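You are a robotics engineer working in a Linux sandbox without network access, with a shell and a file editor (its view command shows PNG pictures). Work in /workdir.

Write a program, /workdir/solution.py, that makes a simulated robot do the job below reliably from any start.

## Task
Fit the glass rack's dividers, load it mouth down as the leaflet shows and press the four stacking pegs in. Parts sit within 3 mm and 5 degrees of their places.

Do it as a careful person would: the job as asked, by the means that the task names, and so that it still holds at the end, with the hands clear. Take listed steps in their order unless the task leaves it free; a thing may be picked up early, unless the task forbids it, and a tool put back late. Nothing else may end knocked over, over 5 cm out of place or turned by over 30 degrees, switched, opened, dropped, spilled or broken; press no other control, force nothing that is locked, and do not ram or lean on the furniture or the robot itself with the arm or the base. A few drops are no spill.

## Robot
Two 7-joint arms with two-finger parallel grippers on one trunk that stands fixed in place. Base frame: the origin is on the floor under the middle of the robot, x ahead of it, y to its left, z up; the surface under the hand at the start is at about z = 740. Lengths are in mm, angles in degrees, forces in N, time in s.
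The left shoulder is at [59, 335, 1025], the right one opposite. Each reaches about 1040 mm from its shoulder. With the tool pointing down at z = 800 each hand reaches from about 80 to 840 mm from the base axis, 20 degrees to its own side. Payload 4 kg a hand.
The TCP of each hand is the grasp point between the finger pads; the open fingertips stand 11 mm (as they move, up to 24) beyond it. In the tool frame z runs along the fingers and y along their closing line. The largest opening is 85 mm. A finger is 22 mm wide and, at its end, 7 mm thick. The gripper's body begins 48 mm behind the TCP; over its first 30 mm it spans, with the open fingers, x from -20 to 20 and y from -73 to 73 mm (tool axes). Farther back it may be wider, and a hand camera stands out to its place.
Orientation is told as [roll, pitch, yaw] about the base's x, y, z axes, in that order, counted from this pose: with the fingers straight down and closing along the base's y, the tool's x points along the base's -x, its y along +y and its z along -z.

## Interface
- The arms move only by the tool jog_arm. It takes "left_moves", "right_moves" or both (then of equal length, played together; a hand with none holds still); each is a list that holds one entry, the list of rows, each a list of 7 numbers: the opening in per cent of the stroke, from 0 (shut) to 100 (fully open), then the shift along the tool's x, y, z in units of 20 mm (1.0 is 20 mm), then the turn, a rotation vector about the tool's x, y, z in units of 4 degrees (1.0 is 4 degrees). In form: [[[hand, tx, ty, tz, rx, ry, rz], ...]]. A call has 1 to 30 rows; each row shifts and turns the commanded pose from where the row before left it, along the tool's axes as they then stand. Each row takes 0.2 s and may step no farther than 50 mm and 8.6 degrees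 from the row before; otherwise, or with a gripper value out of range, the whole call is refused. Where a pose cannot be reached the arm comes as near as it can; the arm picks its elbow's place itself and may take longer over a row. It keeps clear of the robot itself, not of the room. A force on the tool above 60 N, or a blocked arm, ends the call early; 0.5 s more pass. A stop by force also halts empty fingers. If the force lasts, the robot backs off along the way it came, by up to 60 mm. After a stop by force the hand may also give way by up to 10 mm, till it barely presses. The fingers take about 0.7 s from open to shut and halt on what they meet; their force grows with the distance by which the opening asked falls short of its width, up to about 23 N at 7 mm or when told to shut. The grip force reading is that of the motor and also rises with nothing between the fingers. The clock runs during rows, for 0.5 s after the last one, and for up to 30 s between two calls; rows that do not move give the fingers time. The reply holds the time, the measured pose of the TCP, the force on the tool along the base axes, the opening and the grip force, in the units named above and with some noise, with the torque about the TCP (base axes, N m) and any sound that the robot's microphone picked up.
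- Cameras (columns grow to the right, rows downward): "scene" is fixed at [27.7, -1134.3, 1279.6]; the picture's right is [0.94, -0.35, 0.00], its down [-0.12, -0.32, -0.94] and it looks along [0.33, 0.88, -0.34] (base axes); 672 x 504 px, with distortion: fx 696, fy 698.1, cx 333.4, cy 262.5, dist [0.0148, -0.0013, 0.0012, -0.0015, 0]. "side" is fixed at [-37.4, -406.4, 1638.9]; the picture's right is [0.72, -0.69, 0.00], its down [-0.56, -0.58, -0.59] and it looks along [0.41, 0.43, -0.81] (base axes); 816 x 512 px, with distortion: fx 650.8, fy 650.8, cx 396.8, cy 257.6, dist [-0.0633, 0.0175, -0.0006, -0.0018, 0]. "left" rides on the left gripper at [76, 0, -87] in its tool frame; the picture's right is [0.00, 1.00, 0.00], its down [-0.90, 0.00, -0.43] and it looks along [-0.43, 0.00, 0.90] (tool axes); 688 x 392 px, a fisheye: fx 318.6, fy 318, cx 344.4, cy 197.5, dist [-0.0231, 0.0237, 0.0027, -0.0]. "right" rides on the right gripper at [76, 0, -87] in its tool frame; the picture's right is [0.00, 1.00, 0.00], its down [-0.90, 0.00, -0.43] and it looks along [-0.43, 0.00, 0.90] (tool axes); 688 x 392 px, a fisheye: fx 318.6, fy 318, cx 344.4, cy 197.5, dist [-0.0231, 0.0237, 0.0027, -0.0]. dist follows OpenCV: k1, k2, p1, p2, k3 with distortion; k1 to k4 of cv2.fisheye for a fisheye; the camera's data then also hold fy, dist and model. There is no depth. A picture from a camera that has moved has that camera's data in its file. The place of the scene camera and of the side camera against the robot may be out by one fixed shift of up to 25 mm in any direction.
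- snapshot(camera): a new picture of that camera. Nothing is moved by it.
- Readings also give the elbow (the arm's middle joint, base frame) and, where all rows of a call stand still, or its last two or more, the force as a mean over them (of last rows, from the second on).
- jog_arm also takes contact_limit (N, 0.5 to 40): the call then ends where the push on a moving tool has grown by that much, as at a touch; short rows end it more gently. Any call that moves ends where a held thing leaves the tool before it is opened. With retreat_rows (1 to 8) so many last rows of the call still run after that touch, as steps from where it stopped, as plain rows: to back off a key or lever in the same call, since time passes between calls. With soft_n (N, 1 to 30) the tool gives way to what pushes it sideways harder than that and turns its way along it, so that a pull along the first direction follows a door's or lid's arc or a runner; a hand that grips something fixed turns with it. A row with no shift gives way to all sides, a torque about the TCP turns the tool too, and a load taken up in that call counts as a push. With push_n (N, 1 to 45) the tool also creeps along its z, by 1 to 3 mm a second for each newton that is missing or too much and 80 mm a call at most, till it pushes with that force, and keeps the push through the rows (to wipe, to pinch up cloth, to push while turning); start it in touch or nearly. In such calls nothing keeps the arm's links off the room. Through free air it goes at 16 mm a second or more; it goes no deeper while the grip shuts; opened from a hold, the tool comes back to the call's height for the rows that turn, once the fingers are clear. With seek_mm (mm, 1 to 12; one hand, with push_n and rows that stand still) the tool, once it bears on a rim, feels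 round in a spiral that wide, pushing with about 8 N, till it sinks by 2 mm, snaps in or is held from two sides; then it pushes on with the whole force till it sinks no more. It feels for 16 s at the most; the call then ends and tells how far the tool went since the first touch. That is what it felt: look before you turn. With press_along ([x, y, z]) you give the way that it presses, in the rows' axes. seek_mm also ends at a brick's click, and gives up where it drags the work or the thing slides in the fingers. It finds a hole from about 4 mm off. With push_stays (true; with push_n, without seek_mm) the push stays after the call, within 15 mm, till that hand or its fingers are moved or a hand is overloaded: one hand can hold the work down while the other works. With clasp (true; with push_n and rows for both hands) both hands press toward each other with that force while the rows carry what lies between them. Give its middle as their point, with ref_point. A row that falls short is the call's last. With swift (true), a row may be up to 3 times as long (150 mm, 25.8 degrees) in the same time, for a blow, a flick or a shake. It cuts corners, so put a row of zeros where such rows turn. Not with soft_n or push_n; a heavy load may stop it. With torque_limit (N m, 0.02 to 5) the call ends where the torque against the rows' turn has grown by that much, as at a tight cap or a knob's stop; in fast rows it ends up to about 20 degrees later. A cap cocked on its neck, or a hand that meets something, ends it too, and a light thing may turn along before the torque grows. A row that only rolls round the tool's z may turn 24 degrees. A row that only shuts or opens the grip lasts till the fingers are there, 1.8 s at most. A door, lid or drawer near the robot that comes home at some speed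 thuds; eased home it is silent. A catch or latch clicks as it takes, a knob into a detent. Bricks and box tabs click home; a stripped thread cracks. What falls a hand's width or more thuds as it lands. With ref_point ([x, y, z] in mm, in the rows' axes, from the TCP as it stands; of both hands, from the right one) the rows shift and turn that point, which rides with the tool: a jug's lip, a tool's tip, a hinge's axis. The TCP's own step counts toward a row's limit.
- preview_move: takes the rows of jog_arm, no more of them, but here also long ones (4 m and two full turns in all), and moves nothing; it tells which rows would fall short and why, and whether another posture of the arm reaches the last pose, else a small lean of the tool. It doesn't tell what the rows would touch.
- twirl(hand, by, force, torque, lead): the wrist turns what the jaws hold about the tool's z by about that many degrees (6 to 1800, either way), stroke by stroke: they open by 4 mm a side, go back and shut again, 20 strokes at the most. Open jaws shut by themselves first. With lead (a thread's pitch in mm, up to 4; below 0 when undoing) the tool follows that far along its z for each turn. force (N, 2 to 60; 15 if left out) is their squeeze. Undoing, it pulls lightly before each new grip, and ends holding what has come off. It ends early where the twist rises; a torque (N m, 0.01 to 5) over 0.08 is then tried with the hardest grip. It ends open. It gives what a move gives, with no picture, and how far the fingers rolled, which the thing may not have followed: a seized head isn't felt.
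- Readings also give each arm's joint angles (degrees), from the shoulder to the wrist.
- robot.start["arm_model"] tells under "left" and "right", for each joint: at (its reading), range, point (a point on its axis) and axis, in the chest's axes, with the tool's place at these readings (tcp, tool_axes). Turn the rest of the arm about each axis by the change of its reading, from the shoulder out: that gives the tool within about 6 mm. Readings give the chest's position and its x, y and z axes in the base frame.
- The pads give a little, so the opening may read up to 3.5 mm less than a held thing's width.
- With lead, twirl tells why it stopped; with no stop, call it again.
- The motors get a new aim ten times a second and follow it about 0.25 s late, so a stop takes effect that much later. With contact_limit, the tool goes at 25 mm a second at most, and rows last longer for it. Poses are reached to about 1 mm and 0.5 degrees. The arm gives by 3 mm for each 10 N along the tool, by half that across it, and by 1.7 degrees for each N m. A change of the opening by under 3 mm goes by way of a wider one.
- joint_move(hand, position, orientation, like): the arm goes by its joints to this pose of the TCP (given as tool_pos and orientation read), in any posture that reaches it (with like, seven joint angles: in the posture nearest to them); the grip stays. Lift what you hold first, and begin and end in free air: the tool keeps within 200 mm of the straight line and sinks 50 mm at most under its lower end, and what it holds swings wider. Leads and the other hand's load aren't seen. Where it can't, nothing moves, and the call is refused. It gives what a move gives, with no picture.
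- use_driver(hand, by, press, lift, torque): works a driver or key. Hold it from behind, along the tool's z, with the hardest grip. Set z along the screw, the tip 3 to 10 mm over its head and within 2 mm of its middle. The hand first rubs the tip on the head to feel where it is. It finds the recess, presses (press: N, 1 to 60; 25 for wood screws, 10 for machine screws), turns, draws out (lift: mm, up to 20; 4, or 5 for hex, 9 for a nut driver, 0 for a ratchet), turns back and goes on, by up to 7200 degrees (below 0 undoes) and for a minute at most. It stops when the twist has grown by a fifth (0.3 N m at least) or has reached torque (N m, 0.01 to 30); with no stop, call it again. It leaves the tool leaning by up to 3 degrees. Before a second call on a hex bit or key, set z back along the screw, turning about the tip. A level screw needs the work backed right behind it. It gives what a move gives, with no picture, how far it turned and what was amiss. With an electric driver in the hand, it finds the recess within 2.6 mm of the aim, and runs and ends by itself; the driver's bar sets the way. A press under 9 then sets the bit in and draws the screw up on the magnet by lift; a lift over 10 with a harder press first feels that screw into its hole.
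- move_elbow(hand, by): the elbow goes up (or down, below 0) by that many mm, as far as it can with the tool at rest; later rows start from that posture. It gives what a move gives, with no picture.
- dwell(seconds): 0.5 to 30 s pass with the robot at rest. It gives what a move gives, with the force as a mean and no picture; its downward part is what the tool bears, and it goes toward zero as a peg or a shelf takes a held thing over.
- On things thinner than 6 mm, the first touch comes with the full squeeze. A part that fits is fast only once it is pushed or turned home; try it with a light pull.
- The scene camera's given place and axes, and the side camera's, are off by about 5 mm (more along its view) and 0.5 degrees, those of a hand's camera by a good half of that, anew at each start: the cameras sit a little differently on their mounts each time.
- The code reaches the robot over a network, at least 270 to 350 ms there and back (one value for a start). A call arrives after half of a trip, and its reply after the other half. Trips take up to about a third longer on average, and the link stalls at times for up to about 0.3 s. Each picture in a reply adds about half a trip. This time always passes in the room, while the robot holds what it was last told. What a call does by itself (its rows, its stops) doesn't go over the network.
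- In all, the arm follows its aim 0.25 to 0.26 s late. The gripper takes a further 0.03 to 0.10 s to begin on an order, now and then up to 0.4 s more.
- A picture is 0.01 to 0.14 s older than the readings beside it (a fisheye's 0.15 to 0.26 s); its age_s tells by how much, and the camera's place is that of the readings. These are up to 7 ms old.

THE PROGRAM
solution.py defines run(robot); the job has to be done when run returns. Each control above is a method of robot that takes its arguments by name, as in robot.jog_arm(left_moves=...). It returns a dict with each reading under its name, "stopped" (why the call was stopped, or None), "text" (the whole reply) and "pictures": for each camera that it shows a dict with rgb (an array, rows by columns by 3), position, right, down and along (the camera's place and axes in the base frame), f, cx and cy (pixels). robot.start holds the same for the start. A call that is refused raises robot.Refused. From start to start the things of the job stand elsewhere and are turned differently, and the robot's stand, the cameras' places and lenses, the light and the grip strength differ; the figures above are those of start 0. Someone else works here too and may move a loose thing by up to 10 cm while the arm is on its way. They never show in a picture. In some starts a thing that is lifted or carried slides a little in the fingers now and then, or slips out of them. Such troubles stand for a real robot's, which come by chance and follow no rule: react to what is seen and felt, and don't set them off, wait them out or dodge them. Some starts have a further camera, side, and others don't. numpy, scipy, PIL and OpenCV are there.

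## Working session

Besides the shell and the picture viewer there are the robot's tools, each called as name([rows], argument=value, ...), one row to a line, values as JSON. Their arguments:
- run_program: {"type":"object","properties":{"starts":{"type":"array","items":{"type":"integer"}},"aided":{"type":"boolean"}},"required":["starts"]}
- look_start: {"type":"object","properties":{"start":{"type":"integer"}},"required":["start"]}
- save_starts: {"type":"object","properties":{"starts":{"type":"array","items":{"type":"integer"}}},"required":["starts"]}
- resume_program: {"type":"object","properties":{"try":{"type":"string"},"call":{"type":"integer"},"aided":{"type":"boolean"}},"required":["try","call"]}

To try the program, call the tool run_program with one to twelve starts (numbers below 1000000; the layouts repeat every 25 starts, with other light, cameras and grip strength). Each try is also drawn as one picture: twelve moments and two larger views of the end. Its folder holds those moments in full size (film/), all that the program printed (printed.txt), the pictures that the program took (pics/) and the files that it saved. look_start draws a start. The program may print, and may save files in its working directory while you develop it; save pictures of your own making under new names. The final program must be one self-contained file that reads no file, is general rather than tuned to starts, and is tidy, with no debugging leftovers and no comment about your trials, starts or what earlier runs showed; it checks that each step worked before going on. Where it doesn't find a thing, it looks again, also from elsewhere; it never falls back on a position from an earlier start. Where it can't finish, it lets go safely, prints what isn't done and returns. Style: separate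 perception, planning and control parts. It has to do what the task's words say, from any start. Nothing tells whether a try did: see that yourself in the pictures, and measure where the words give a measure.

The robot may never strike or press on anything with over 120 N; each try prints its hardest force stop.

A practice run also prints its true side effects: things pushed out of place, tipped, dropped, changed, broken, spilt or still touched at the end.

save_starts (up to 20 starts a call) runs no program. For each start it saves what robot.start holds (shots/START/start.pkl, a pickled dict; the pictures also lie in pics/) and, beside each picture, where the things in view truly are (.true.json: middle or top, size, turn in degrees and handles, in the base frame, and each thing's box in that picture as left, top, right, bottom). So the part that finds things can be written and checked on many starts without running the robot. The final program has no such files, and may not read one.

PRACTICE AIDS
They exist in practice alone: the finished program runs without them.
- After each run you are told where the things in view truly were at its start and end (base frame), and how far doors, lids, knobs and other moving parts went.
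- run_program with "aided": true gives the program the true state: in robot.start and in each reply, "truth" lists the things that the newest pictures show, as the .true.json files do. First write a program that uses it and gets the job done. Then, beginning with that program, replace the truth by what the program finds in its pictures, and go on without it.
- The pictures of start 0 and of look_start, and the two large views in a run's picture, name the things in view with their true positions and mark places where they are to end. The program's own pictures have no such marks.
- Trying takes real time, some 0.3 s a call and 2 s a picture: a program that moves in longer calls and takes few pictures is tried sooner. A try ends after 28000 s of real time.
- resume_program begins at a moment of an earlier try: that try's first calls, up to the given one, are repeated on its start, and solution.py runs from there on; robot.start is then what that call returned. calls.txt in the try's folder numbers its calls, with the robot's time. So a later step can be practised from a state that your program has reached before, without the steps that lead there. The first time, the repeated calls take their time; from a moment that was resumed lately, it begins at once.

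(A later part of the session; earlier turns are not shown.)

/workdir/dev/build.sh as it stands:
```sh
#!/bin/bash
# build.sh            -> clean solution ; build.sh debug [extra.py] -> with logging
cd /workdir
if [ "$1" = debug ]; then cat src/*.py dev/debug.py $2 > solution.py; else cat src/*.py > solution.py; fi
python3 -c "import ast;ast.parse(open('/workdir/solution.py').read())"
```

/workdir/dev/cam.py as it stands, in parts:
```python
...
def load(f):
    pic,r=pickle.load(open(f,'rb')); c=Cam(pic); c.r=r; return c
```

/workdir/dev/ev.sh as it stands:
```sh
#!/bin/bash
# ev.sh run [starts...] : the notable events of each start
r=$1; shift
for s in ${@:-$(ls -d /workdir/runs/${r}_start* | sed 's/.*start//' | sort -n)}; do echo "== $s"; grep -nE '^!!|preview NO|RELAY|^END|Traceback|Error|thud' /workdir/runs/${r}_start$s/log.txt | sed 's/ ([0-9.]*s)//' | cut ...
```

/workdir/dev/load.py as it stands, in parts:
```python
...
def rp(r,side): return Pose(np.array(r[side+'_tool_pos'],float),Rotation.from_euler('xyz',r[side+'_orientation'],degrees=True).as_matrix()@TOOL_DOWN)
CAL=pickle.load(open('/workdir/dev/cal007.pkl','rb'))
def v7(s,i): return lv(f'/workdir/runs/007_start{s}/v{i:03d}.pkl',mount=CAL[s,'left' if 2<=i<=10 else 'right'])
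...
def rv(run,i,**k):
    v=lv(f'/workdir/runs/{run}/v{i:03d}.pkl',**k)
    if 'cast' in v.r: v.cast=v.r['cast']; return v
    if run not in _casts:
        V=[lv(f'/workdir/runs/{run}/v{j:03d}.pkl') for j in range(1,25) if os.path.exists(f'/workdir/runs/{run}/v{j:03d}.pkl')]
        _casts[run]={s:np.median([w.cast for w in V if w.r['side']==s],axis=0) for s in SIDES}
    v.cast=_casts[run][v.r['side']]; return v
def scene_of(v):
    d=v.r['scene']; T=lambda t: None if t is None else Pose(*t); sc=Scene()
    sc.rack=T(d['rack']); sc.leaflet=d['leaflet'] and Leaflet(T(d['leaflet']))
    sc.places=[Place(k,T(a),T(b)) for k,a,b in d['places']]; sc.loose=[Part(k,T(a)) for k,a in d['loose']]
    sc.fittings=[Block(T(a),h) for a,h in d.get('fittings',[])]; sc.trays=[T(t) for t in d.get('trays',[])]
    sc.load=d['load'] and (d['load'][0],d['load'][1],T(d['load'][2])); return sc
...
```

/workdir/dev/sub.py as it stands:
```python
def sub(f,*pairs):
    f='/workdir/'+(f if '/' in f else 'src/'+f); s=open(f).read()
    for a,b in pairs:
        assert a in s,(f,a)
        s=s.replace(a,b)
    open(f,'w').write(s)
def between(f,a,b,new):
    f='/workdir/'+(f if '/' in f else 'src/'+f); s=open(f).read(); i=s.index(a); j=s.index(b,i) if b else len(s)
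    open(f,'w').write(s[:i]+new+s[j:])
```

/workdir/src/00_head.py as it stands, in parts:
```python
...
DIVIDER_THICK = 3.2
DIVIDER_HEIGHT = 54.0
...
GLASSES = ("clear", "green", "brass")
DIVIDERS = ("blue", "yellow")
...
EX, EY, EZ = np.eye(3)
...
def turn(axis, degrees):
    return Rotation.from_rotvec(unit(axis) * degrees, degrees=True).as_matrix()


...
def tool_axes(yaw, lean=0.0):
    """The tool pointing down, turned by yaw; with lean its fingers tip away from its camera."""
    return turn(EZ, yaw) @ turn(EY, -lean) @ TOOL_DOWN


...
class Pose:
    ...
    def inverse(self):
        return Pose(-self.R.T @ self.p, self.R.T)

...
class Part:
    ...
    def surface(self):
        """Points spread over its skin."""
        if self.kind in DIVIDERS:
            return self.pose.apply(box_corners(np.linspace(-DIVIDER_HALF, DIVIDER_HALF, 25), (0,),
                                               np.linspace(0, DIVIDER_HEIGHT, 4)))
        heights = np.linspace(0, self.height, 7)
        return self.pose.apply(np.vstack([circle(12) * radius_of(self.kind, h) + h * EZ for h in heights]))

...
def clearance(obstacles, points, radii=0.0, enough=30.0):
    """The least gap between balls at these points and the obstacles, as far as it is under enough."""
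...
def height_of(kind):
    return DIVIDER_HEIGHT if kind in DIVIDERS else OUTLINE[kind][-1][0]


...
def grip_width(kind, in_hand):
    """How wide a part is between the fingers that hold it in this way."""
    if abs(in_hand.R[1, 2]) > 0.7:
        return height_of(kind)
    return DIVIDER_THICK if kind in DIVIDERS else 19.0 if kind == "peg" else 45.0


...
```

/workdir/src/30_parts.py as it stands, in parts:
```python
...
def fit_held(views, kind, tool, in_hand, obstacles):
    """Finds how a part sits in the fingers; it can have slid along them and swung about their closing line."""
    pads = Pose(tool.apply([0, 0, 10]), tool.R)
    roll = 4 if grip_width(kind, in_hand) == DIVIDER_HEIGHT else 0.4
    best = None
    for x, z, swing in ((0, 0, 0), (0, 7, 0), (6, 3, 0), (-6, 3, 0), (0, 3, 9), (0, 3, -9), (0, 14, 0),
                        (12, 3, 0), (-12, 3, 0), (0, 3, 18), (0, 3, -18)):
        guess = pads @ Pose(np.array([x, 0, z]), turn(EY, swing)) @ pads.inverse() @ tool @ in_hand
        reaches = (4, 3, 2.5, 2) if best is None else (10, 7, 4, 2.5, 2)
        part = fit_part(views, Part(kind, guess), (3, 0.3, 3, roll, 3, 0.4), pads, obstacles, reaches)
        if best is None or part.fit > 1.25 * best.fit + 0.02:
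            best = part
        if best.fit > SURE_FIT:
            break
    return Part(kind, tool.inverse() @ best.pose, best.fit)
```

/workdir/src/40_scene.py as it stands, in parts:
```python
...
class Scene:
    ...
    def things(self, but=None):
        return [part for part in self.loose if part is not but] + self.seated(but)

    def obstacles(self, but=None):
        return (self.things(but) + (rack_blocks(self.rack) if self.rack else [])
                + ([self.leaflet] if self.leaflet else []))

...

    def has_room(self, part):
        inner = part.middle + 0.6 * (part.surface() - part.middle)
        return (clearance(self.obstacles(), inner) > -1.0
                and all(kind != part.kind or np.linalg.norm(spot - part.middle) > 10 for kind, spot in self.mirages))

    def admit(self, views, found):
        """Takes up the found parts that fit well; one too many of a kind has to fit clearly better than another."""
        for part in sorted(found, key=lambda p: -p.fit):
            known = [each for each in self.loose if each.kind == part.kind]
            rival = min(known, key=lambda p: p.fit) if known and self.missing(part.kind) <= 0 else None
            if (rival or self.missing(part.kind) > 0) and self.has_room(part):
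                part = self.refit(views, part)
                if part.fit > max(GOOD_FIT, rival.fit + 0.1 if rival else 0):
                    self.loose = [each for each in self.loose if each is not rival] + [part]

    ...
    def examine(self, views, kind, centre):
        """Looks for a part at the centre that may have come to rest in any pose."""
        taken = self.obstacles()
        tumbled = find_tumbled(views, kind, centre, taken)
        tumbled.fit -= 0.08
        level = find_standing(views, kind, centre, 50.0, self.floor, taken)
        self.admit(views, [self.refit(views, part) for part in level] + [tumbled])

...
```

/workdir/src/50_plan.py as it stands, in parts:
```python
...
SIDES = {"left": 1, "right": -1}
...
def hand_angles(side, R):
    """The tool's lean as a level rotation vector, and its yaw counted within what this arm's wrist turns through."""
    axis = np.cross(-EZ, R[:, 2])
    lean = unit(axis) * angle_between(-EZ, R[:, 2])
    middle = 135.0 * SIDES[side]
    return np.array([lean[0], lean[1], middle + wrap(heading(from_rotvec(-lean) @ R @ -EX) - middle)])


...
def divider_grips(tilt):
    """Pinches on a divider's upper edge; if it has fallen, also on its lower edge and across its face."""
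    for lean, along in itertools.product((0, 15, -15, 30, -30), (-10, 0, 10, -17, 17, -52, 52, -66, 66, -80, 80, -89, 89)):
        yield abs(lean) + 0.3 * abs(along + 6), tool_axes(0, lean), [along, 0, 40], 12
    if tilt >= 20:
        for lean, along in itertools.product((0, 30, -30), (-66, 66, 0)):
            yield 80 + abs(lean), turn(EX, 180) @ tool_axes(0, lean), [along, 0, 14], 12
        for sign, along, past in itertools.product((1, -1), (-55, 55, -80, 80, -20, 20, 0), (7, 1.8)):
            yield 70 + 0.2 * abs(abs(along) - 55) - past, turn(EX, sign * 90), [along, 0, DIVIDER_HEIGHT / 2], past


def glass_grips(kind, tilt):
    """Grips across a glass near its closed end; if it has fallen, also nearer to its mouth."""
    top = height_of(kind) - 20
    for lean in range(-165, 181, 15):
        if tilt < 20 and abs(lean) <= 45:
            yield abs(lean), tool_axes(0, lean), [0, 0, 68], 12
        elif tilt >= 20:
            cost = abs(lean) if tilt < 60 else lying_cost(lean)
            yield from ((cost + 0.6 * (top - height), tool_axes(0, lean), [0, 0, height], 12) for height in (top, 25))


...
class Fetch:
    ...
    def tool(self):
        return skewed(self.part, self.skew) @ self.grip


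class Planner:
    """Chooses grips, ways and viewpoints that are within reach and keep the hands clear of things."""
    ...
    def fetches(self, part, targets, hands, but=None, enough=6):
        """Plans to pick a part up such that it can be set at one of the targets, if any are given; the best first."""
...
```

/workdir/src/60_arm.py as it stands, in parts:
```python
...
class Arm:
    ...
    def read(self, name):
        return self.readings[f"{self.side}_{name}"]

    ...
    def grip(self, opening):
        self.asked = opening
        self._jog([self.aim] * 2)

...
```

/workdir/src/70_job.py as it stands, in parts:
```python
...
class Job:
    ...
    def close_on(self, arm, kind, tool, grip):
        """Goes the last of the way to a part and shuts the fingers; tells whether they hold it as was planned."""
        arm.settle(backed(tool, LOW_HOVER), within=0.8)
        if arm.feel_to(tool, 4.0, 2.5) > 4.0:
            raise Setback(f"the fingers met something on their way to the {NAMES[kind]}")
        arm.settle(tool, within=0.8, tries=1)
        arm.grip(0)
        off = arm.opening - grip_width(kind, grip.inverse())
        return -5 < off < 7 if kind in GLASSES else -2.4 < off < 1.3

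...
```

View /tmp/m.png

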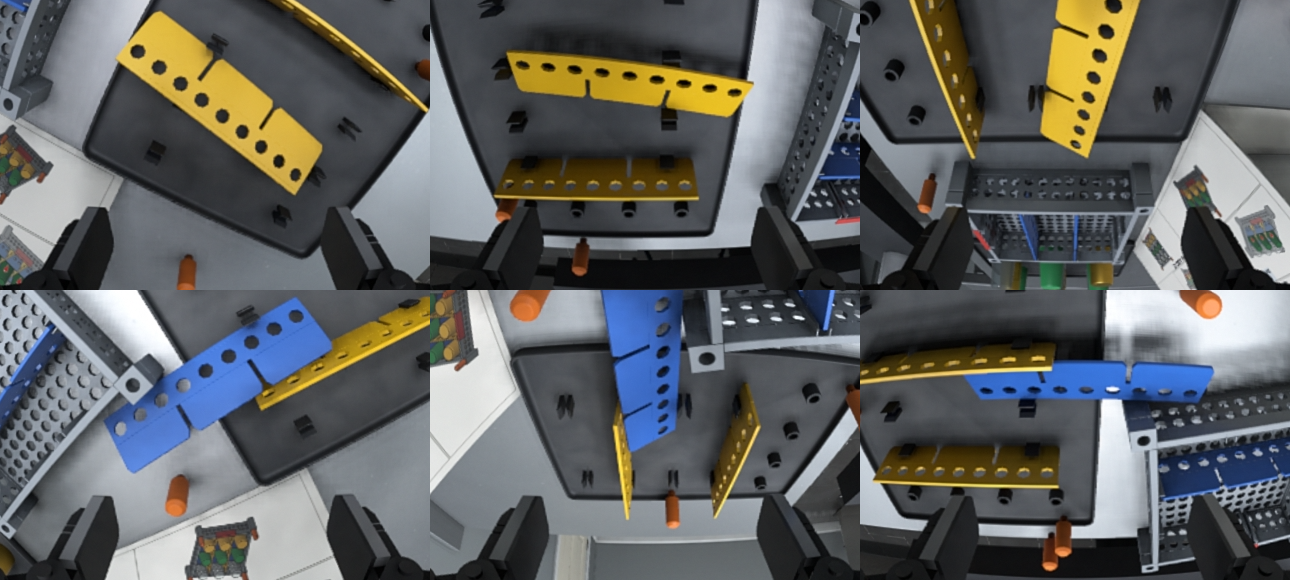

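```bash
cd /workdir; sed -n 233,244p runs/014_start9/log.txt | cut -c1-200; sed -n 156,169p runs/014_start5/log.txt | cut -c1-200;  sed -n 123,135p runs/014_start7/log.txt | cut -c1-200; sed -n 112,119p runs/014_start6/log.txt | cut -c1-200
```

```text
RELAY PLAN left yellow at [489.9 260.1 764. ] tilt 98 cost 82.3 skew 0 open 75 tool [422.5 300.8 787.4] [  8.8  -1.5 146.7] end None None (7.1s)
     #242 l t424.4 n18 [418.9 286.5 876.6] e [-1.3 -0.5  0.4] [  9.  -2. 147.] F [0.2 0.6 0.5] w 75.6    
     look v061 left [418.9 286.5 876.6] call 243
  recheck y[ 0.2 -0.4  0. ]:0.98 (0.1s)
     #244 l t426.4 n3 [422.  292.3 828.8] e [ 0.3 -1.2 -0.3] [  9.  -1. 147.] F [ 0.3 -0.2  0.2] w 75.6    
     look v062 left [422.  292.3 828.8] call 245
     #246 l t428.2 n2 [421.1 293.4 829.2] e [-0.1 -0.2 -0.2] [  9.  -2. 147.] F [ 0.6 -0.2 -0.6] w 75.6    
     #247 l t431.0 n10 [422.7 301.8 787.6] e [ 0.   1.7 -0.4] [ 10.  -2. 147.] F [0.  0.9 0.8] w 75.6  {'contact_limit': 4.0}  
     #248 l t432.3 n2 [423.4 299.3 788.2] e [0.8 0.4 0.1] [ 10.  -1. 147.] F [-0.9  0.   0. ] w 75.6    
     #249 l t434.0 n2 [423.2 299.4 788.4] e [0.3 0.3 0.3] [ 10.  -1. 147.] F [ 0.8 -0.3 -0.5] w 0.0   stopped in row 2 (left hand): the held thing left the tool; the commanded pose is now the measured
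!! SETBACK in fetch : the fingers did not close on the yellow divider
     #250 l t435.5 n2 [423.2 299.4 788.5] e [0.  0.  0.1] [ 10.  -1. 147.] F [ 0.1 -1.1  0.6] w 9.8    
RELAY PLAN left blue at [587.  146.5 762. ] tilt 92 cost 96.8 skew 0 open 65 tool [580.8 162.  783.6] [  9.4   1.4 109.7] end None None (7.6s)
     #167 l t314.6 n22 [583.5 146.4 872.3] e [ 0.4 -0.8 -0.1] [ 10.   1. 110.] F [-0.4 -0.4  0.3] w 64.7    
     look v043 left [583.5 146.4 872.3] call 168
  recheck y[-0.2  0.4 -0.5]:0.83 b[ 0.7 -2.3  0.1]:0.96 (0.3s)
!! LOST peg [539.5  83.2 749.9]
!! FOUND peg [538.5  84.6 750.1] tilt 93 fit 0.47
     #169 l t316.9 n3 [583.7 152.5 826.7] e [1.3 0.7 1.4] [ 10.   2. 110.] F [-0.2  0.9  0.1] w 64.7    
     look v044 left [583.7 152.5 826.7] call 170
     #171 l t318.7 n2 [581.5 152.6 825.4] e [ 1.  -0.   0.3] [ 10.   0. 110.] F [ 1.1 -0.3  0.3] w 64.7    
     #172 l t321.6 n10 [579.9 159.9 783.9] e [-0.4 -0.1 -0.5] [  9.   0. 110.] F [ 0.4 -1.2 -0.9] w 64.7  {'contact_limit': 4.0}  
     #173 l t322.8 n2 [580.6 160.4 784.4] e [-0.5  0.4 -0.5] [ 10.   1. 110.] F [-0.4 -0.4  0.6] w 64.7    
     #174 l t324.8 n2 [582.  158.8 788.7] e [ 1.1 -1.4  4. ] [  9.   1. 110.] F [2.1 0.  5.8] w 0.0    
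!! SETBACK in fetch : the fingers did not close on the blue divider
     #175 l t326.7 n2 [581.7 158.5 789.2] e [ 0.8 -1.7  4.5] [  9.   1. 110.] F [ 0.2 -0.9  1.2] w 10.2    
!! EXAMINED [537.1 123.7 780.9] t6 f0.90 (3.6s)
  recheck y[-0.   0.4  0.6]:0.89 y[0.8 0.2 0.5]:0.85 p[ 0.4  0.4 -0. ]:0.91 p[ 0.2  0.1 -0. ]:0.87 b[-0.  0.  0.]:0.90 (0.5s)
PLAN left blue at [537.1 123.7 780.9] tilt 6 cost 16.3 skew 0 open 24 tool [535.7 136.1 805.1] [ -5.7  -0.1 278.2] end [399.1 -42.6 798.4] [  0.   -0.  281.3] (6.5s)
     #135 l t232.8 n9 [536.5 144.9 894.4] e [ 1.  -0.1 -0.2] [ -6.  -0. 278.] F [ 0.8  0.7 -0.3] w 25.0    
     look v037 left [536.5 144.9 894.4] call 136
  recheck b[ 0.1 -0.6 -0.5]:1.00 (0.1s)
     #137 l t234.8 n3 [536.1 139.6 846.5] e [0.2 0.1 0. ] [ -5.  -0. 278.] F [-0.4  0.6 -1.7] w 25.0    
     look v038 left [536.1 139.6 846.5] call 138
     #139 l t238.2 n10 [535.6 135.1 805. ] e [-0.2 -0.3  0.6] [ -5.  -0. 278.] F [ 0.1 -0.3 -0.1] w 25.0  {'contact_limit': 4.0}  
     #140 l t239.8 n2 [534.9 135.  805.4] e [-0.8 -0.3  0.8] [ -6.  -0. 278.] F [-0.3 -0.1 -0.1] w 2.6    
HELD blue w 2.6 in hand [-9.4 -0.  53.3] ax[   0    0 -100] yaw-180.0 (6.8s)
     #143 l t243.0 n20 [516.2 108.7 867.1] e [117.1 151.8  -4.2] [ -5.   0. 278.] F [-1.7 -3.1 -0.5] w 0.0   stopped in row 7 (left hand): the held thing left the tool; the commanded pose is now the m
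!! SETBACK in put_in : the blue divider slipped out of the fingers
     #117 l t211.4 n3 [629.  354.4 839.6] e [-0.8  0.2  0.7] [-0. -0. 90.] F [ 0.4 -1.1  0.2] w 24.2    
     look v032 left [629.  354.4 839.6] call 118
     #119 l t214.9 n10 [629.  353.5 795.3] e [-0.9 -0.4 -1.1] [-0.  0. 90.] F [ 0.6  0.6 -0.1] w 24.2  {'contact_limit': 4.0}  
     #120 l t216.1 n2 [629.9 354.  796.9] e [-0.  -0.3 -0.6] [-0.  0. 90.] F [-0.8 -0.5 -0.8] w 24.2    
     #121 l t217.8 n2 [629.5 354.4 797.9] e [-0.4  0.2  0.6] [-1. -0. 90.] F [0.  0.5 1. ] w 2.9    
HELD blue w 2.9 in hand [ 9.9  0.  53.5] ax[   1    0 -100] yaw180.0 (5.1s)
     #124 l t220.9 n21 [618.1 323.9 877.2] e [129.9 271.1   5.8] [-1. -0. 90.] F [-0.3 -1.6 -1.2] w 0.0   stopped in row 7 (left hand): the held thing left the tool; the commanded pose is now the meas
!! SETBACK in put_in : the blue divider slipped out of the fingers
```

```bash
cd /workdir; cat > /tmp/e.py <<'E'
import sys; sys.path.insert(0,'/workdir/dev')
from sub import *
between('50_plan.py','        for sign, along, past in itertools.product((1, -1), (-55','def glass_grips','''        for sign, along in itertools.product((1, -1), (-55, 55, -80, 80, -20, 20, 0)):
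            for cost, past, roll in ((65, 7, 0), (95, 1.8, 0), (90, 8.5, 14), (90, 8.5, -14), (110, 14, 28), (110, 14, -28)):
                yield cost + 0.2 * abs(abs(along) - 55), turn(EX, sign * 90 + roll), [along, 0, DIVIDER_HEIGHT / 2], past


''')
sub('00_head.py',('''        return height_of(kind)
    return DIVIDER_THICK if''','''        return height_of(kind) * abs(in_hand.R[1, 2])
    return DIVIDER_THICK if'''))
sub('30_parts.py',('roll = 4 if grip_width(kind, in_hand) == DIVIDER_HEIGHT else 0.4','roll = 8 if kind in DIVIDERS and grip_width(kind, in_hand) > DIVIDER_THICK else 0.4'))
sub('70_job.py',('''        off = arm.opening - grip_width(kind, grip.inverse())
        return -5 < off < 7 if kind in GLASSES else -2.4 < off < 1.3''','''        width = grip_width(kind, grip.inverse())
        return -5 < arm.opening - width < 7 if width > 30 else -2.4 < arm.opening - width < 1.3'''))
between('40_scene.py','    def has_room(','    def admit(','''    def has_room(self, part):
        inner = part.middle + 0.6 * (part.surface() - part.middle)
        spots = [(thing.kind, thing.middle) for thing in self.things()] + self.mirages
        return (clearance(self.obstacles(), inner) > -1.0
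                and all(kind != part.kind or np.linalg.norm(spot - part.middle) > 10 for kind, spot in spots))

''')
E
python3 /tmp/e.py; cat > /tmp/a.py <<'E'
exec(open('/workdir/dev/load.py').read())
for run,L,idx,kind,c in (('014_start6',6,(47,48,49),'yellow',[557,309,760]),('014_start7',7,(40,41,42),'blue',[552,126,768]),('014_start2',2,(33,34,35),'blue',[590,313,770])):
    V=[rv(run,i) for i in idx]; S=scene_of(V[-1]); S.examine(V,kind,np.array(c,float))
    part=min(S.loose,key=lambda p:np.linalg.norm(p.middle-c)); print(part.kind,part.middle,part.tilt,part.fit)
    P=Planner(S,pickle.load(open(f'/workdir/shots/{L}/start.pkl','rb')))
    hands={s:Pose(np.array([445,450*g,1030.]),tool_axes(0)) for s,g in SIDES.items()}
    t=time.time()
    for pl in P.fetches(part,None,hands)[:3]: print('  ',pl.side,round(pl.cost),pl.opening,pl.grip.p,hand_angles(pl.side,pl.tool.R),grip_width(kind,pl.grip.inverse()))
    print(time.time()-t)
E
python3 /tmp/a.py
```

```text
yellow [556.89 308.91 758.99] 61.50965006235883 0.897196261682243
   left 115 68.67917001438205 [-55.    -6.68  30.55] [-0.07 -0.49 80.78] 47.67917001438205
   left 119 58.67917001438205 [-55.    -6.68  30.55] [-0.07 -0.49 80.78] 47.67917001438205
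   left 122 68.67917001438205 [-20.    -6.68  30.55] [-0.07 -0.49 80.78] 47.67917001438205
0.6555221080780029
blue [551.92 126.27 768.31] 59.19629716251968 0.9679715302491103
0.9320523738861084
blue [590.59 313.14 771.76] 0.1801619900141562 0.9404761904761905
   left 31 24.2 [-89.     0.    52.35] [-0.17 -0.06 89.58] 3.2
   left 35 14.2 [-89.     0.    52.35] [-0.17 -0.06 89.58] 3.2
   left 45 24.2 [-89.     0.    52.35] [ -0.17  -0.06 269.58] 3.2
1.9932987689971924
```

```bash
cd /workdir; sed -i 's/^_DROP_KINDS,_DROP_P,_ROWS,_STOP_AFTER=.*/_DROP_KINDS,_DROP_P,_ROWS,_STOP_AFTER=GLASSES,0.3,(7,13),99/' dev/drops.py; dev/build.sh debug dev/drops.py
```

```text
(no output)
```

run_program(starts=[100,101,102,103,104,105,106,107])

```text
start 100: the program ran to its end; ended at 893 s after 516 calls; force stops 0; side effects: none; picture: runs/015_start100/film.png
truly, at the start (base frame, mm): 
truly, at the end (base frame, mm): glass rack middle [418.0, -10.0, 770.0], turned -6.0 degrees; blue divider middle [422.0, 23.0, 773.0], turned -6.0 degrees; yellow divider middle [385.0, -5.0, 773.0], turned -96.0 degrees; blue divider middle [414.0, -42.0, 773.0], turned -6.0 degrees; yellow divider middle [451.0, -13.0, 773.0], turned -96.0 degrees; brass measure middle [476.0, -83.0, 784.0], turned 99.0 degrees; brass measure middle [345.0, -69.0, 784.0], turned 84.0 degrees; brass measure middle [410.0, -76.0, 784.0], turned 84.0 degrees; green beaker middle [419.0, -10.0, 787.0], turned 100.0 degrees; green beaker middle [483.0, -18.0, 787.0], turned 83.0 degrees; green beaker middle [352.0, -3.0, 787.0], turned 94.0 degrees; tasting glass middle [492.0, 49.0, 790.0], turned 84.0 degrees; tasting glass middle [426.0, 55.0, 790.0], turned 84.0 degrees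; tasting glass middle [360.0, 63.0, 790.0], turned 84.0 degrees; stacking peg middle [514.0, -130.0, 815.0], turned -127.0 degrees; stacking peg middle [324.0, 109.0, 815.0], turned -77.0 degrees

start 101: the program ran to its end; ended at 1793 s after 845 calls; force stops 0; side effects: none; picture: runs/015_start101/film.png
truly, at the start (base frame, mm): glass rack middle [560.0, 0.0, 770.0], turned -90.0 degrees; blue divider middle [681.0, 310.0, 771.0], turned -91.0 degrees; yellow divider middle [626.0, 311.0, 771.0], turned -91.0 degrees; blue divider middle [571.0, 312.0, 771.0], turned -91.0 degrees; yellow divider middle [516.0, 313.0, 771.0], turned -91.0 degrees; brass measure middle [647.0, -197.0, 782.0], turned 89.0 degrees; brass measure middle [545.0, -361.0, 782.0], turned 89.0 degrees; brass measure middle [446.0, -276.0, 782.0], turned 89.0 degrees; green beaker middle [646.0, -280.0, 785.0], turned 89.0 degrees; green beaker middle [547.0, -195.0, 785.0], turned 89.0 degrees; green beaker middle [445.0, -359.0, 785.0], turned 89.0 degrees; tasting glass middle [447.0, -193.0, 788.0], turned 89.0 degrees; tasting glass middle [546.0, -278.0, 788.0], turned 89.0 degrees; tasting glass middle [645.0, -363.0, 788.0], turned 89.0 degrees; stacking peg middle [796.0, 342.0, 767.0], turned 168.0 degrees; stacking peg middle [510.0, 476.0, 767.0], turned -174.0 degrees
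truly, at the end (base frame, mm): glass rack middle [557.0, 43.0, 770.0], turned -100.0 degrees; blue divider middle [524.0, 48.0, 773.0], turned -100.0 degrees; yellow divider middle [562.0, 75.0, 773.0], turned 170.0 degrees; blue divider middle [589.0, 37.0, 773.0], turned -100.0 degrees; yellow divider middle [551.0, 10.0, 773.0], turned 170.0 degrees; brass measure middle [648.0, -196.0, 782.0], turned 89.0 degrees; brass measure middle [545.0, -361.0, 782.0], turned 89.0 degrees; brass measure middle [446.0, -276.0, 782.0], turned 89.0 degrees; green beaker middle [557.0, 42.0, 787.0], turned 59.0 degrees; green beaker middle [566.0, -96.0, 763.0], turned -88.0 degrees; green beaker middle [567.0, 108.0, 787.0], turned 91.0 degrees; tasting glass middle [624.0, 25.0, 790.0], turned 61.0 degrees; tasting glass middle [611.0, -31.0, 790.0], turned 137.0 degrees; tasting glass middle [633.0, 95.0, 790.0], turned -161.0 degrees; stacking peg middle [796.0, 342.0, 767.0], turned 168.0 degrees; stacking peg middle [510.0, 476.0, 767.0], turned -174.0 degrees
Stopped: no green beaker was found where a hand can take it.
Not done: 1 of 3 of the kind 'green beaker' not seen in place.
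Not done: 3 of 3 of the kind 'brass measure' not seen in place.
Not done: 4 of 4 of the kind 'stacking peg' not seen in place.

start 102: the program ran to its end; ended at 2294 s after 1269 calls; force stops 0; side effects: crate glass2 broken; picture: runs/015_start102/film.png
truly, at the start (base frame, mm): 
truly, at the end (base frame, mm): glass rack middle [518.0, 94.0, 770.0], turned -89.0 degrees; blue divider middle [485.0, 93.0, 773.0], turned -89.0 degrees; yellow divider middle [517.0, 126.0, 773.0], turned -179.0 degrees; blue divider middle [551.0, 94.0, 773.0], turned -89.0 degrees; yellow divider middle [519.0, 60.0, 773.0], turned 1.0 degrees; brass measure middle [451.0, 158.0, 784.0], turned 91.0 degrees; brass measure middle [453.0, 91.0, 784.0], turned 46.0 degrees; brass measure middle [454.0, 26.0, 784.0], turned -77.0 degrees; green beaker middle [513.0, 92.0, 787.0], turned 107.0 degrees; green beaker middle [513.0, 156.0, 787.0], turned 53.0 degrees; green beaker middle [517.0, 25.0, 787.0], turned 87.0 degrees; tasting glass middle [583.0, 159.0, 790.0], turned 17.0 degrees; tasting glass middle [470.0, -207.0, 767.0], turned 34.0 degrees; tasting glass middle [-8714.0, 1833.0, -59978.0], turned -66.0 degrees; stacking peg middle [629.0, -13.0, 815.0], turned -150.0 degrees; stacking peg middle [412.0, -16.0, 815.0], turned 30.0 degrees
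Stopped: the tasting glass slipped out of the fingers.
Not done: 2 of 3 of the kind 'tasting glass' not seen in place.

start 103: the program ran to its end; ended at 890 s after 531 calls; force stops 0; side effects: none; picture: runs/015_start103/film.png
truly, at the start (base frame, mm): 
truly, at the end (base frame, mm): glass rack middle [460.0, 54.0, 770.0], turned -90.0 degrees; blue divider middle [427.0, 55.0, 773.0], turned -91.0 degrees; yellow divider middle [461.0, 87.0, 773.0], turned 179.0 degrees; blue divider middle [493.0, 54.0, 773.0], turned -91.0 degrees; yellow divider middle [459.0, 21.0, 773.0], turned 179.0 degrees; brass measure middle [395.0, 120.0, 784.0], turned 87.0 degrees; brass measure middle [393.0, -12.0, 784.0], turned 121.0 degrees; brass measure middle [393.0, 54.0, 784.0], turned 87.0 degrees; green beaker middle [460.0, 119.0, 787.0], turned 42.0 degrees; green beaker middle [458.0, -13.0, 787.0], turned 34.0 degrees; green beaker middle [461.0, 53.0, 787.0], turned 88.0 degrees; tasting glass middle [527.0, 120.0, 790.0], turned 87.0 degrees; tasting glass middle [526.0, 53.0, 790.0], turned 73.0 degrees; tasting glass middle [525.0, -13.0, 790.0], turned 88.0 degrees; stacking peg middle [569.0, 161.0, 815.0], turned 6.0 degrees; stacking peg middle [351.0, -53.0, 815.0], turned 176.0 degrees

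start 104: the program ran to its end; ended at 1219 s after 718 calls; force stops 0; side effects: none; picture: runs/015_start104/film.png
truly, at the start (base frame, mm): glass rack middle [567.0, -98.0, 770.0], turned -80.0 degrees; blue divider middle [680.0, 195.0, 771.0], turned -90.0 degrees; yellow divider middle [625.0, 195.0, 771.0], turned -90.0 degrees; blue divider middle [570.0, 195.0, 771.0], turned -90.0 degrees; yellow divider middle [515.0, 195.0, 771.0], turned -90.0 degrees; brass measure middle [655.0, -312.0, 782.0], turned 90.0 degrees; brass measure middle [555.0, -478.0, 782.0], turned 90.0 degrees; brass measure middle [455.0, -395.0, 782.0], turned 90.0 degrees; green beaker middle [655.0, -395.0, 785.0], turned 90.0 degrees; green beaker middle [555.0, -312.0, 785.0], turned 90.0 degrees; green beaker middle [455.0, -478.0, 785.0], turned 90.0 degrees; tasting glass middle [455.0, -312.0, 788.0], turned 90.0 degrees; tasting glass middle [555.0, -395.0, 788.0], turned 90.0 degrees; tasting glass middle [655.0, -478.0, 788.0], turned 90.0 degrees; stacking peg middle [762.0, 201.0, 749.0], turned 83.0 degrees; stacking peg middle [388.0, 18.0, 767.0], turned 75.0 degrees
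truly, at the end (base frame, mm): glass rack middle [636.0, -398.0, 770.0], turned -15.0 degrees; blue divider middle [645.0, -365.0, 773.0], turned -15.0 degrees; yellow divider middle [604.0, -388.0, 773.0], turned -105.0 degrees; blue divider middle [627.0, -429.0, 773.0], turned -15.0 degrees; yellow divider middle [668.0, -406.0, 773.0], turned -105.0 degrees; brass measure middle [555.0, -446.0, 784.0], turned 155.0 degrees; brass measure middle [617.0, -465.0, 784.0], turned 162.0 degrees; brass measure middle [474.0, -368.0, 778.0], turned -85.0 degrees; green beaker middle [701.0, -417.0, 787.0], turned -165.0 degrees; green beaker middle [573.0, -376.0, 787.0], turned 146.0 degrees; green beaker middle [635.0, -396.0, 787.0], turned 101.0 degrees; tasting glass middle [591.0, -312.0, 790.0], turned -19.0 degrees; tasting glass middle [656.0, -331.0, 790.0], turned 103.0 degrees; tasting glass middle [718.0, -351.0, 790.0], turned 149.0 degrees; stacking peg middle [762.0, 201.0, 749.0], turned 83.0 degrees; stacking peg middle [388.0, 18.0, 767.0], turned 75.0 degrees
Stopped: the rack is not to be seen where it was.
Not done: 1 of 3 of the kind 'brass measure' not seen in place.
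Not done: 4 of 4 of the kind 'stacking peg' not seen in place.

start 105: the program ran to its end; ended at 1151 s after 643 calls; force stops 0; side effects: none; picture: runs/015_start105/film.png
truly, at the start (base frame, mm): 
truly, at the end (base frame, mm): glass rack middle [565.0, -55.0, 770.0], turned -91.0 degrees; blue divider middle [532.0, -55.0, 773.0], turned -91.0 degrees; yellow divider middle [565.0, -22.0, 773.0], turned 179.0 degrees; blue divider middle [598.0, -56.0, 773.0], turned -91.0 degrees; yellow divider middle [565.0, -88.0, 773.0], turned 179.0 degrees; brass measure middle [500.0, 11.0, 784.0], turned 69.0 degrees; brass measure middle [497.0, -119.0, 784.0], turned 88.0 degrees; brass measure middle [499.0, -55.0, 784.0], turned 76.0 degrees; green beaker middle [565.0, -56.0, 787.0], turned 88.0 degrees; green beaker middle [567.0, 11.0, 787.0], turned 88.0 degrees; green beaker middle [564.0, -123.0, 787.0], turned 157.0 degrees; tasting glass middle [631.0, -56.0, 790.0], turned 88.0 degrees; tasting glass middle [632.0, 10.0, 790.0], turned 43.0 degrees; tasting glass middle [630.0, -123.0, 790.0], turned 91.0 degrees; stacking peg middle [675.0, 51.0, 814.0], turned 82.0 degrees; stacking peg middle [671.0, -165.0, 814.0], turned 120.0 degrees

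start 106: the program ran to its end; ended at 914 s after 495 calls; force stops 0; side effects: none; picture: runs/015_start106/film.png
truly, at the start (base frame, mm): 
truly, at the end (base frame, mm): glass rack middle [520.0, 40.0, 770.0], turned -91.0 degrees; blue divider middle [488.0, 41.0, 773.0], turned -91.0 degrees; yellow divider middle [520.0, 7.0, 773.0], turned -1.0 degrees; blue divider middle [554.0, 40.0, 773.0], turned -91.0 degrees; yellow divider middle [521.0, 73.0, 773.0], turned -1.0 degrees; brass measure middle [605.0, -162.0, 782.0], turned 90.0 degrees; brass measure middle [505.0, -328.0, 782.0], turned 90.0 degrees; brass measure middle [405.0, -245.0, 782.0], turned 90.0 degrees; green beaker middle [603.0, -241.0, 785.0], turned 90.0 degrees; green beaker middle [505.0, -162.0, 785.0], turned 90.0 degrees; green beaker middle [405.0, -328.0, 785.0], turned 90.0 degrees; tasting glass middle [587.0, 39.0, 790.0], turned -94.0 degrees; tasting glass middle [586.0, -26.0, 790.0], turned 89.0 degrees; tasting glass middle [603.0, -241.0, 836.0], turned 90.0 degrees; stacking peg middle [319.0, 381.0, 767.0], turned 124.0 degrees; stacking peg middle [360.0, 125.0, 767.0], turned -59.0 degrees
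Stopped: the fingers met something on their way to the tasting glass.
Not done: 1 of 3 of the kind 'tasting glass' not seen in place.
Not done: 3 of 3 of the kind 'green beaker' not seen in place.
Not done: 3 of 3 of the kind 'brass measure' not seen in place.
Not done: 4 of 4 of the kind 'stacking peg' not seen in place.

start 107: the program ran to its end; ended at 1135 s after 543 calls; force stops 0; side effects: none; picture: runs/015_start107/film.png
truly, at the start (base frame, mm): 
truly, at the end (base frame, mm): glass rack middle [431.0, -44.0, 770.0], turned -79.0 degrees; blue divider middle [398.0, -51.0, 773.0], turned -79.0 degrees; yellow divider middle [424.0, -13.0, 773.0], turned -169.0 degrees; blue divider middle [463.0, -38.0, 773.0], turned -79.0 degrees; yellow divider middle [437.0, -77.0, 773.0], turned -169.0 degrees; brass measure middle [605.0, -262.0, 782.0], turned 90.0 degrees; brass measure middle [454.0, -350.0, 767.0], turned -11.0 degrees; brass measure middle [405.0, -345.0, 782.0], turned 90.0 degrees; green beaker middle [419.0, 20.0, 787.0], turned 86.0 degrees; green beaker middle [475.0, -166.0, 764.0], turned -82.0 degrees; green beaker middle [549.0, -733.0, 764.0], turned -94.0 degrees; tasting glass middle [483.0, 33.0, 790.0], turned 55.0 degrees; tasting glass middle [498.0, -33.0, 790.0], turned 110.0 degrees; tasting glass middle [509.0, -96.0, 790.0], turned 71.0 degrees; stacking peg middle [517.0, 367.0, 771.0], turned -47.0 degrees; stacking peg middle [347.0, 148.0, 771.0], turned -97.0 degrees
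Stopped: no green beaker was found where a hand can take it.
Not done: 2 of 3 of the kind 'green beaker' not seen in place.
Not done: 3 of 3 of the kind 'brass measure' not seen in place.
Not done: 4 of 4 of the kind 'stacking peg' not seen in place.
```

```bash
cd /workdir; W=185 N=70 dev/ev.sh 015 104 | grep -vE "no route|untwist|preview" | head -48
```

```text
== 104
170:!! FORCED DROP row 9 [ 523.6 -192.   900.9]
172:!! SETBACK in put_in : the tasting glass slipped out of the fingers
183:!! TUMBLED clear [ 503.6 -166.3  814.9] ax[-17.  87.  46.] x[ 83. -12.  54.] fit 0.62
184:!! EXAMINED [ 654.9 -478.4  788.6] t0 f0.70 | [ 556.1 -395.4  788. ] t0 f0.85 | [ 503.6 -166.3  814.9] t63 f0.65
325:!! FORCED DROP row 10 [ 518.3 -280.3  888.1]
327:!! SETBACK in put_in : the green beaker slipped out of the fingers
338:!! TUMBLED green [ 527.3 -356.7  768.4] ax[  -4. -100.   -9.] x[-90.  -0.  44.] fit 0.99
339:!! EXAMINED [ 455.1 -478.   785.2] t0 f0.88 | [ 527.3 -356.7  768.2] t95 f0.98
352:RELAY PLAN right green at [ 527.3 -356.7  768.2] tilt 95 cost 73.8 skew 0 open 66 tool [ 528.3 -373.6  775.2] [ -24.7   10.9 -268.7] end [ 564.  -372.5  774.8] [ -22.1  -12.8 -240. 
479:!! FORCED DROP row 9 [ 477.5 -252.5  896.4]
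481:!! SETBACK in put_in : the brass measure slipped out of the fingers
491:!! TUMBLED brass [ 416.8 -343.7  773.7] ax[-99.  -8.  14.] x[ 13. -92.  37.] fit 0.94
492:!! EXAMINED [ 555.5 -478.7  782.1] t0 f1.00 | [ 416.8 -343.7  773.5] t82 f0.93
495:RELAY PLAN right brass at [ 416.8 -343.7  773.5] tilt 82 cost 45.2 skew 0 open 66 tool [ 397.7 -344.1  785.9] [-6.2 -7.4  6.1] end [487.3 406.  798.6] [ 75.  -0. -90.]
561:!! FORCED DROP row 10 [495.5 228.6 889.2]
563:!! SETBACK in put_in : the brass measure slipped out of the fingers
573:!! TUMBLED brass [480.8 178.9 768.7] ax[-30. -96.  -3.] x[-94.  30. -17.] fit 0.78
574:!! EXAMINED 
576:!! LOST peg [490.1 185.1 771.5]
577:!! FOUND brass [480.8 178.9 768.1] tilt 92 fit 0.77
578:!! FOUND peg [497.1 132.  754.6] tilt 91 fit 0.69
580:RELAY PLAN left brass at [480.8 178.9 768.1] tilt 92 cost 49.9 skew 0 open 66 tool [483.4 186.2 777. ] [31.  -7.4 72.4] end [ 479.8 -428.   774. ] [-42.4 -42.4 135. ]
621:!! SETBACK in sight : the rack is not to be seen where it was
632:!! SETBACK in sight : the rack is not to be seen where it was
643:!! SETBACK in sight : the rack is not to be seen where it was
654:!! SETBACK in sight : the rack is not to be seen where it was
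665:!! SETBACK in sight : the rack is not to be seen where it was
676:!! SETBACK in sight : the rack is not to be seen where it was
687:!! SETBACK in sight : the rack is not to be seen where it was
698:!! SETBACK in sight : the rack is not to be seen where it was
710:!! SETBACK in sight : the rack is not to be seen where it was
722:!! SETBACK in sight : the rack is not to be seen where it was
734:END 12
```

```bash
cd /workdir; sed -n 580,622p runs/015_start104/log.txt | cut -c1-205
```

```text
RELAY PLAN left brass at [480.8 178.9 768.1] tilt 92 cost 49.9 skew 0 open 66 tool [483.4 186.2 777. ] [31.  -7.4 72.4] end [ 479.8 -428.   774. ] [-42.4 -42.4 135. ] (9.5s)
     #558 l t942.3 n29 [472.3 139.6 854.8] e [ 0.  -0.4  1.4] [31. -7. 73.] F [ 0.2 -0.3  0.3] w 66.2    
     look v123 left [472.3 139.6 854.8] call 559
  recheck b[ 0.2  1.5 -0.9]:0.81 p[ 0.6  1.1 -0.8]:0.90 (0.1s)
     #560 l t944.3 n3 [477.1 165.8 809.6] e [-0.9  0.5 -1.8] [32. -8. 72.] F [ 0.1  0.2 -0.6] w 66.2    
     look v124 left [477.1 165.8 809.6] call 561
     #562 l t946.1 n2 [478.7 165.4 813.5] e [-0.   0.5 -0.3] [31. -8. 72.] F [-0.2  0.6 -0.1] w 66.2    
     #563 l t948.9 n10 [484.3 186.6 777.8] e [0.8 0.1 0.6] [31. -8. 72.] F [-0.7  0.1  0.1] w 66.2  {'contact_limit': 4.0}  
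     #564 l t950.1 n2 [483.  186.5 776.7] e [ 0.1 -0.2  0. ] [31. -7. 72.] F [ 1.1  0.3 -0.1] w 66.2    
     #565 l t951.7 n2 [483.  186.5 776.7] e [ 0.  -0.1  0. ] [31. -7. 72.] F [ 0.4  0.4 -0.1] w 47.0    
HELD brass w 47.0 in hand [-22.2  -0.1  22.4] ax[ 87   0 -50] yaw179.6 (9.9s)
     #567 r t956.6 n19 [ 445.9 -483.  1030.5] e [ 0.9 -0.3  0.5] [-0. -0. -0.] F [ 0.2 -0.1  0.2] w 85.0    
     #570 l t964.3 n30 [ 477.2 -429.7  817.2] e [-1.5  0.3  2.8] [-31. -52. 150.] F [-0.4  0.4 -0.6] w 47.0    
     #571 l t965.3 n1 [ 477.8 -430.   814.8] e [-0.9 -0.   0.4] [-30. -52. 150.] F [-0.7  2.7  0.2] w 47.0    
     look v125 left [ 477.8 -430.   814.8] call 572
     look v126 right [ 445.9 -483.  1030.5] call 573
  INHAND brass [-22.7   0.2  23. ] ax[ 82   0 -57] yaw179.6 fit 0.83 (0.1s)
  slid 7.0 (0.2s)
     #574 l t968.0 n4 [ 480.5 -431.3  791.6] e [-0.5 -0.3  0.9] [-28. -47. 150.] F [-2.  -0.2 -1.3] w 47.0    
     #575 l t969.2 n6 [ 481.6 -430.6  791.6] e [ 0.3  0.1 21.4] [-28. -47. 150.] F [ 0.6  0.6 -1.5] w 47.0  {'contact_limit': 2.5} stopped in row 2 (left hand): the force on the tool changed by as much as 
     #576 l t970.6 n2 [ 481.7 -431.3  791.2] e [ 0.1 -0.7 -0.4] [-28. -48. 150.] F [-1.1 -0.3 -0.7] w 55.2    
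     #577 l t973.2 n9 [ 481.5 -430.   881.3] e [-0.1  0.9 -0.1] [-28. -48. 150.] F [ 0.4 -0.7  0. ] w 55.2    
     #579 l t981.6 n30 [554.7  30.2 970.2] e [-2.2 -1.3 -0.4] [-41.   7. -10.] F [ 0.4  1.3 -0.6] w 85.3    
     #580 l t982.6 n1 [555.9  30.7 970.6] e [-1.  -0.8 -0. ] [-41.   7. -10.] F [ 0.2 -0.6  1. ] w 85.3    
PLAN right brass at [ 485.9 -434.1  782. ] tilt 0 cost 26.3 skew 0 open 66 tool [ 485.9 -434.1  822. ] [ 0. -0.  0.] end [ 511.  -174.4  824. ] [  0.   -0.  -50.3] (1.5s)
     #583 r t985.4 n6 [ 488.5 -435.6  911.4] e [ 2.6 -1.5 -0.6] [-0. -0. -0.] F [-0.9 -0.4 -0.3] w 66.4    
     look v127 right [ 488.5 -435.6  911.4] call 584
  recheck b[-8.2  0.7 -0.2]:0.66 (0.1s)
     #585 r t987.4 n3 [ 478.9 -435.1  864.2] e [ 1.2 -1.7  0.4] [-0. -0. -0.] F [-1.  -0.5  0.6] w 66.4    
     look v128 right [ 478.9 -435.1  864.2] call 586
     #587 r t989.1 n2 [ 476.8 -433.   863.1] e [ 0.2 -0.8 -0.1] [ 0.  0. -0.] F [-0.5  0.8  0.1] w 66.4    
     #588 r t991.9 n10 [ 476.8 -432.2  822.9] e [-0.4  0.5  1.3] [-0.  0.  0.] F [-0.1  0.2 -1.2] w 66.4  {'contact_limit': 4.0}  
     #589 r t993.1 n2 [ 477.5 -432.8  821.9] e [-0.1  0.6  1.2] [-0.  0. -0.] F [-0.8  0.1 -0.2] w 66.4    
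     #590 r t994.7 n2 [ 477.6 -433.1  821.9] e [0.1 0.1 0.7] [ 0. -0. -0.] F [ 0.5 -0.4  0. ] w 45.5    
HELD brass w 45.5 in hand [ 0.6 -0.1 78.4] ax[   0    0 -100] yaw29.8 (1.8s)
     #593 r t1000.2 n18 [ 511.6 -173.9  896.2] e [ 0.3  0.6 -0.2] [ 0. -0. -5.] F [ 0.6 -0.7 -0.9] w 45.5    
     look v129 right [ 511.6 -173.9  896.2] call 594
     look v130 left [555.8  30.6 970.4] call 595
  rack [566.  -96.9] 9.18 share 0.09 (0.0s)
  rack [564.9 -94.3] 9.52 share 0.10 (0.0s)
  rack [660.3  13.6] 46.81 share 0.10 (0.0s)
!! SETBACK in sight : the rack is not to be seen where it was
     #597 l t1006.1 n15 [ 444.2  417.3 1031. ] e [-0.8  0.   1. ] [ 0. -0.  0.] F [-0.1  0.5 -0.3] w 85.3    
```

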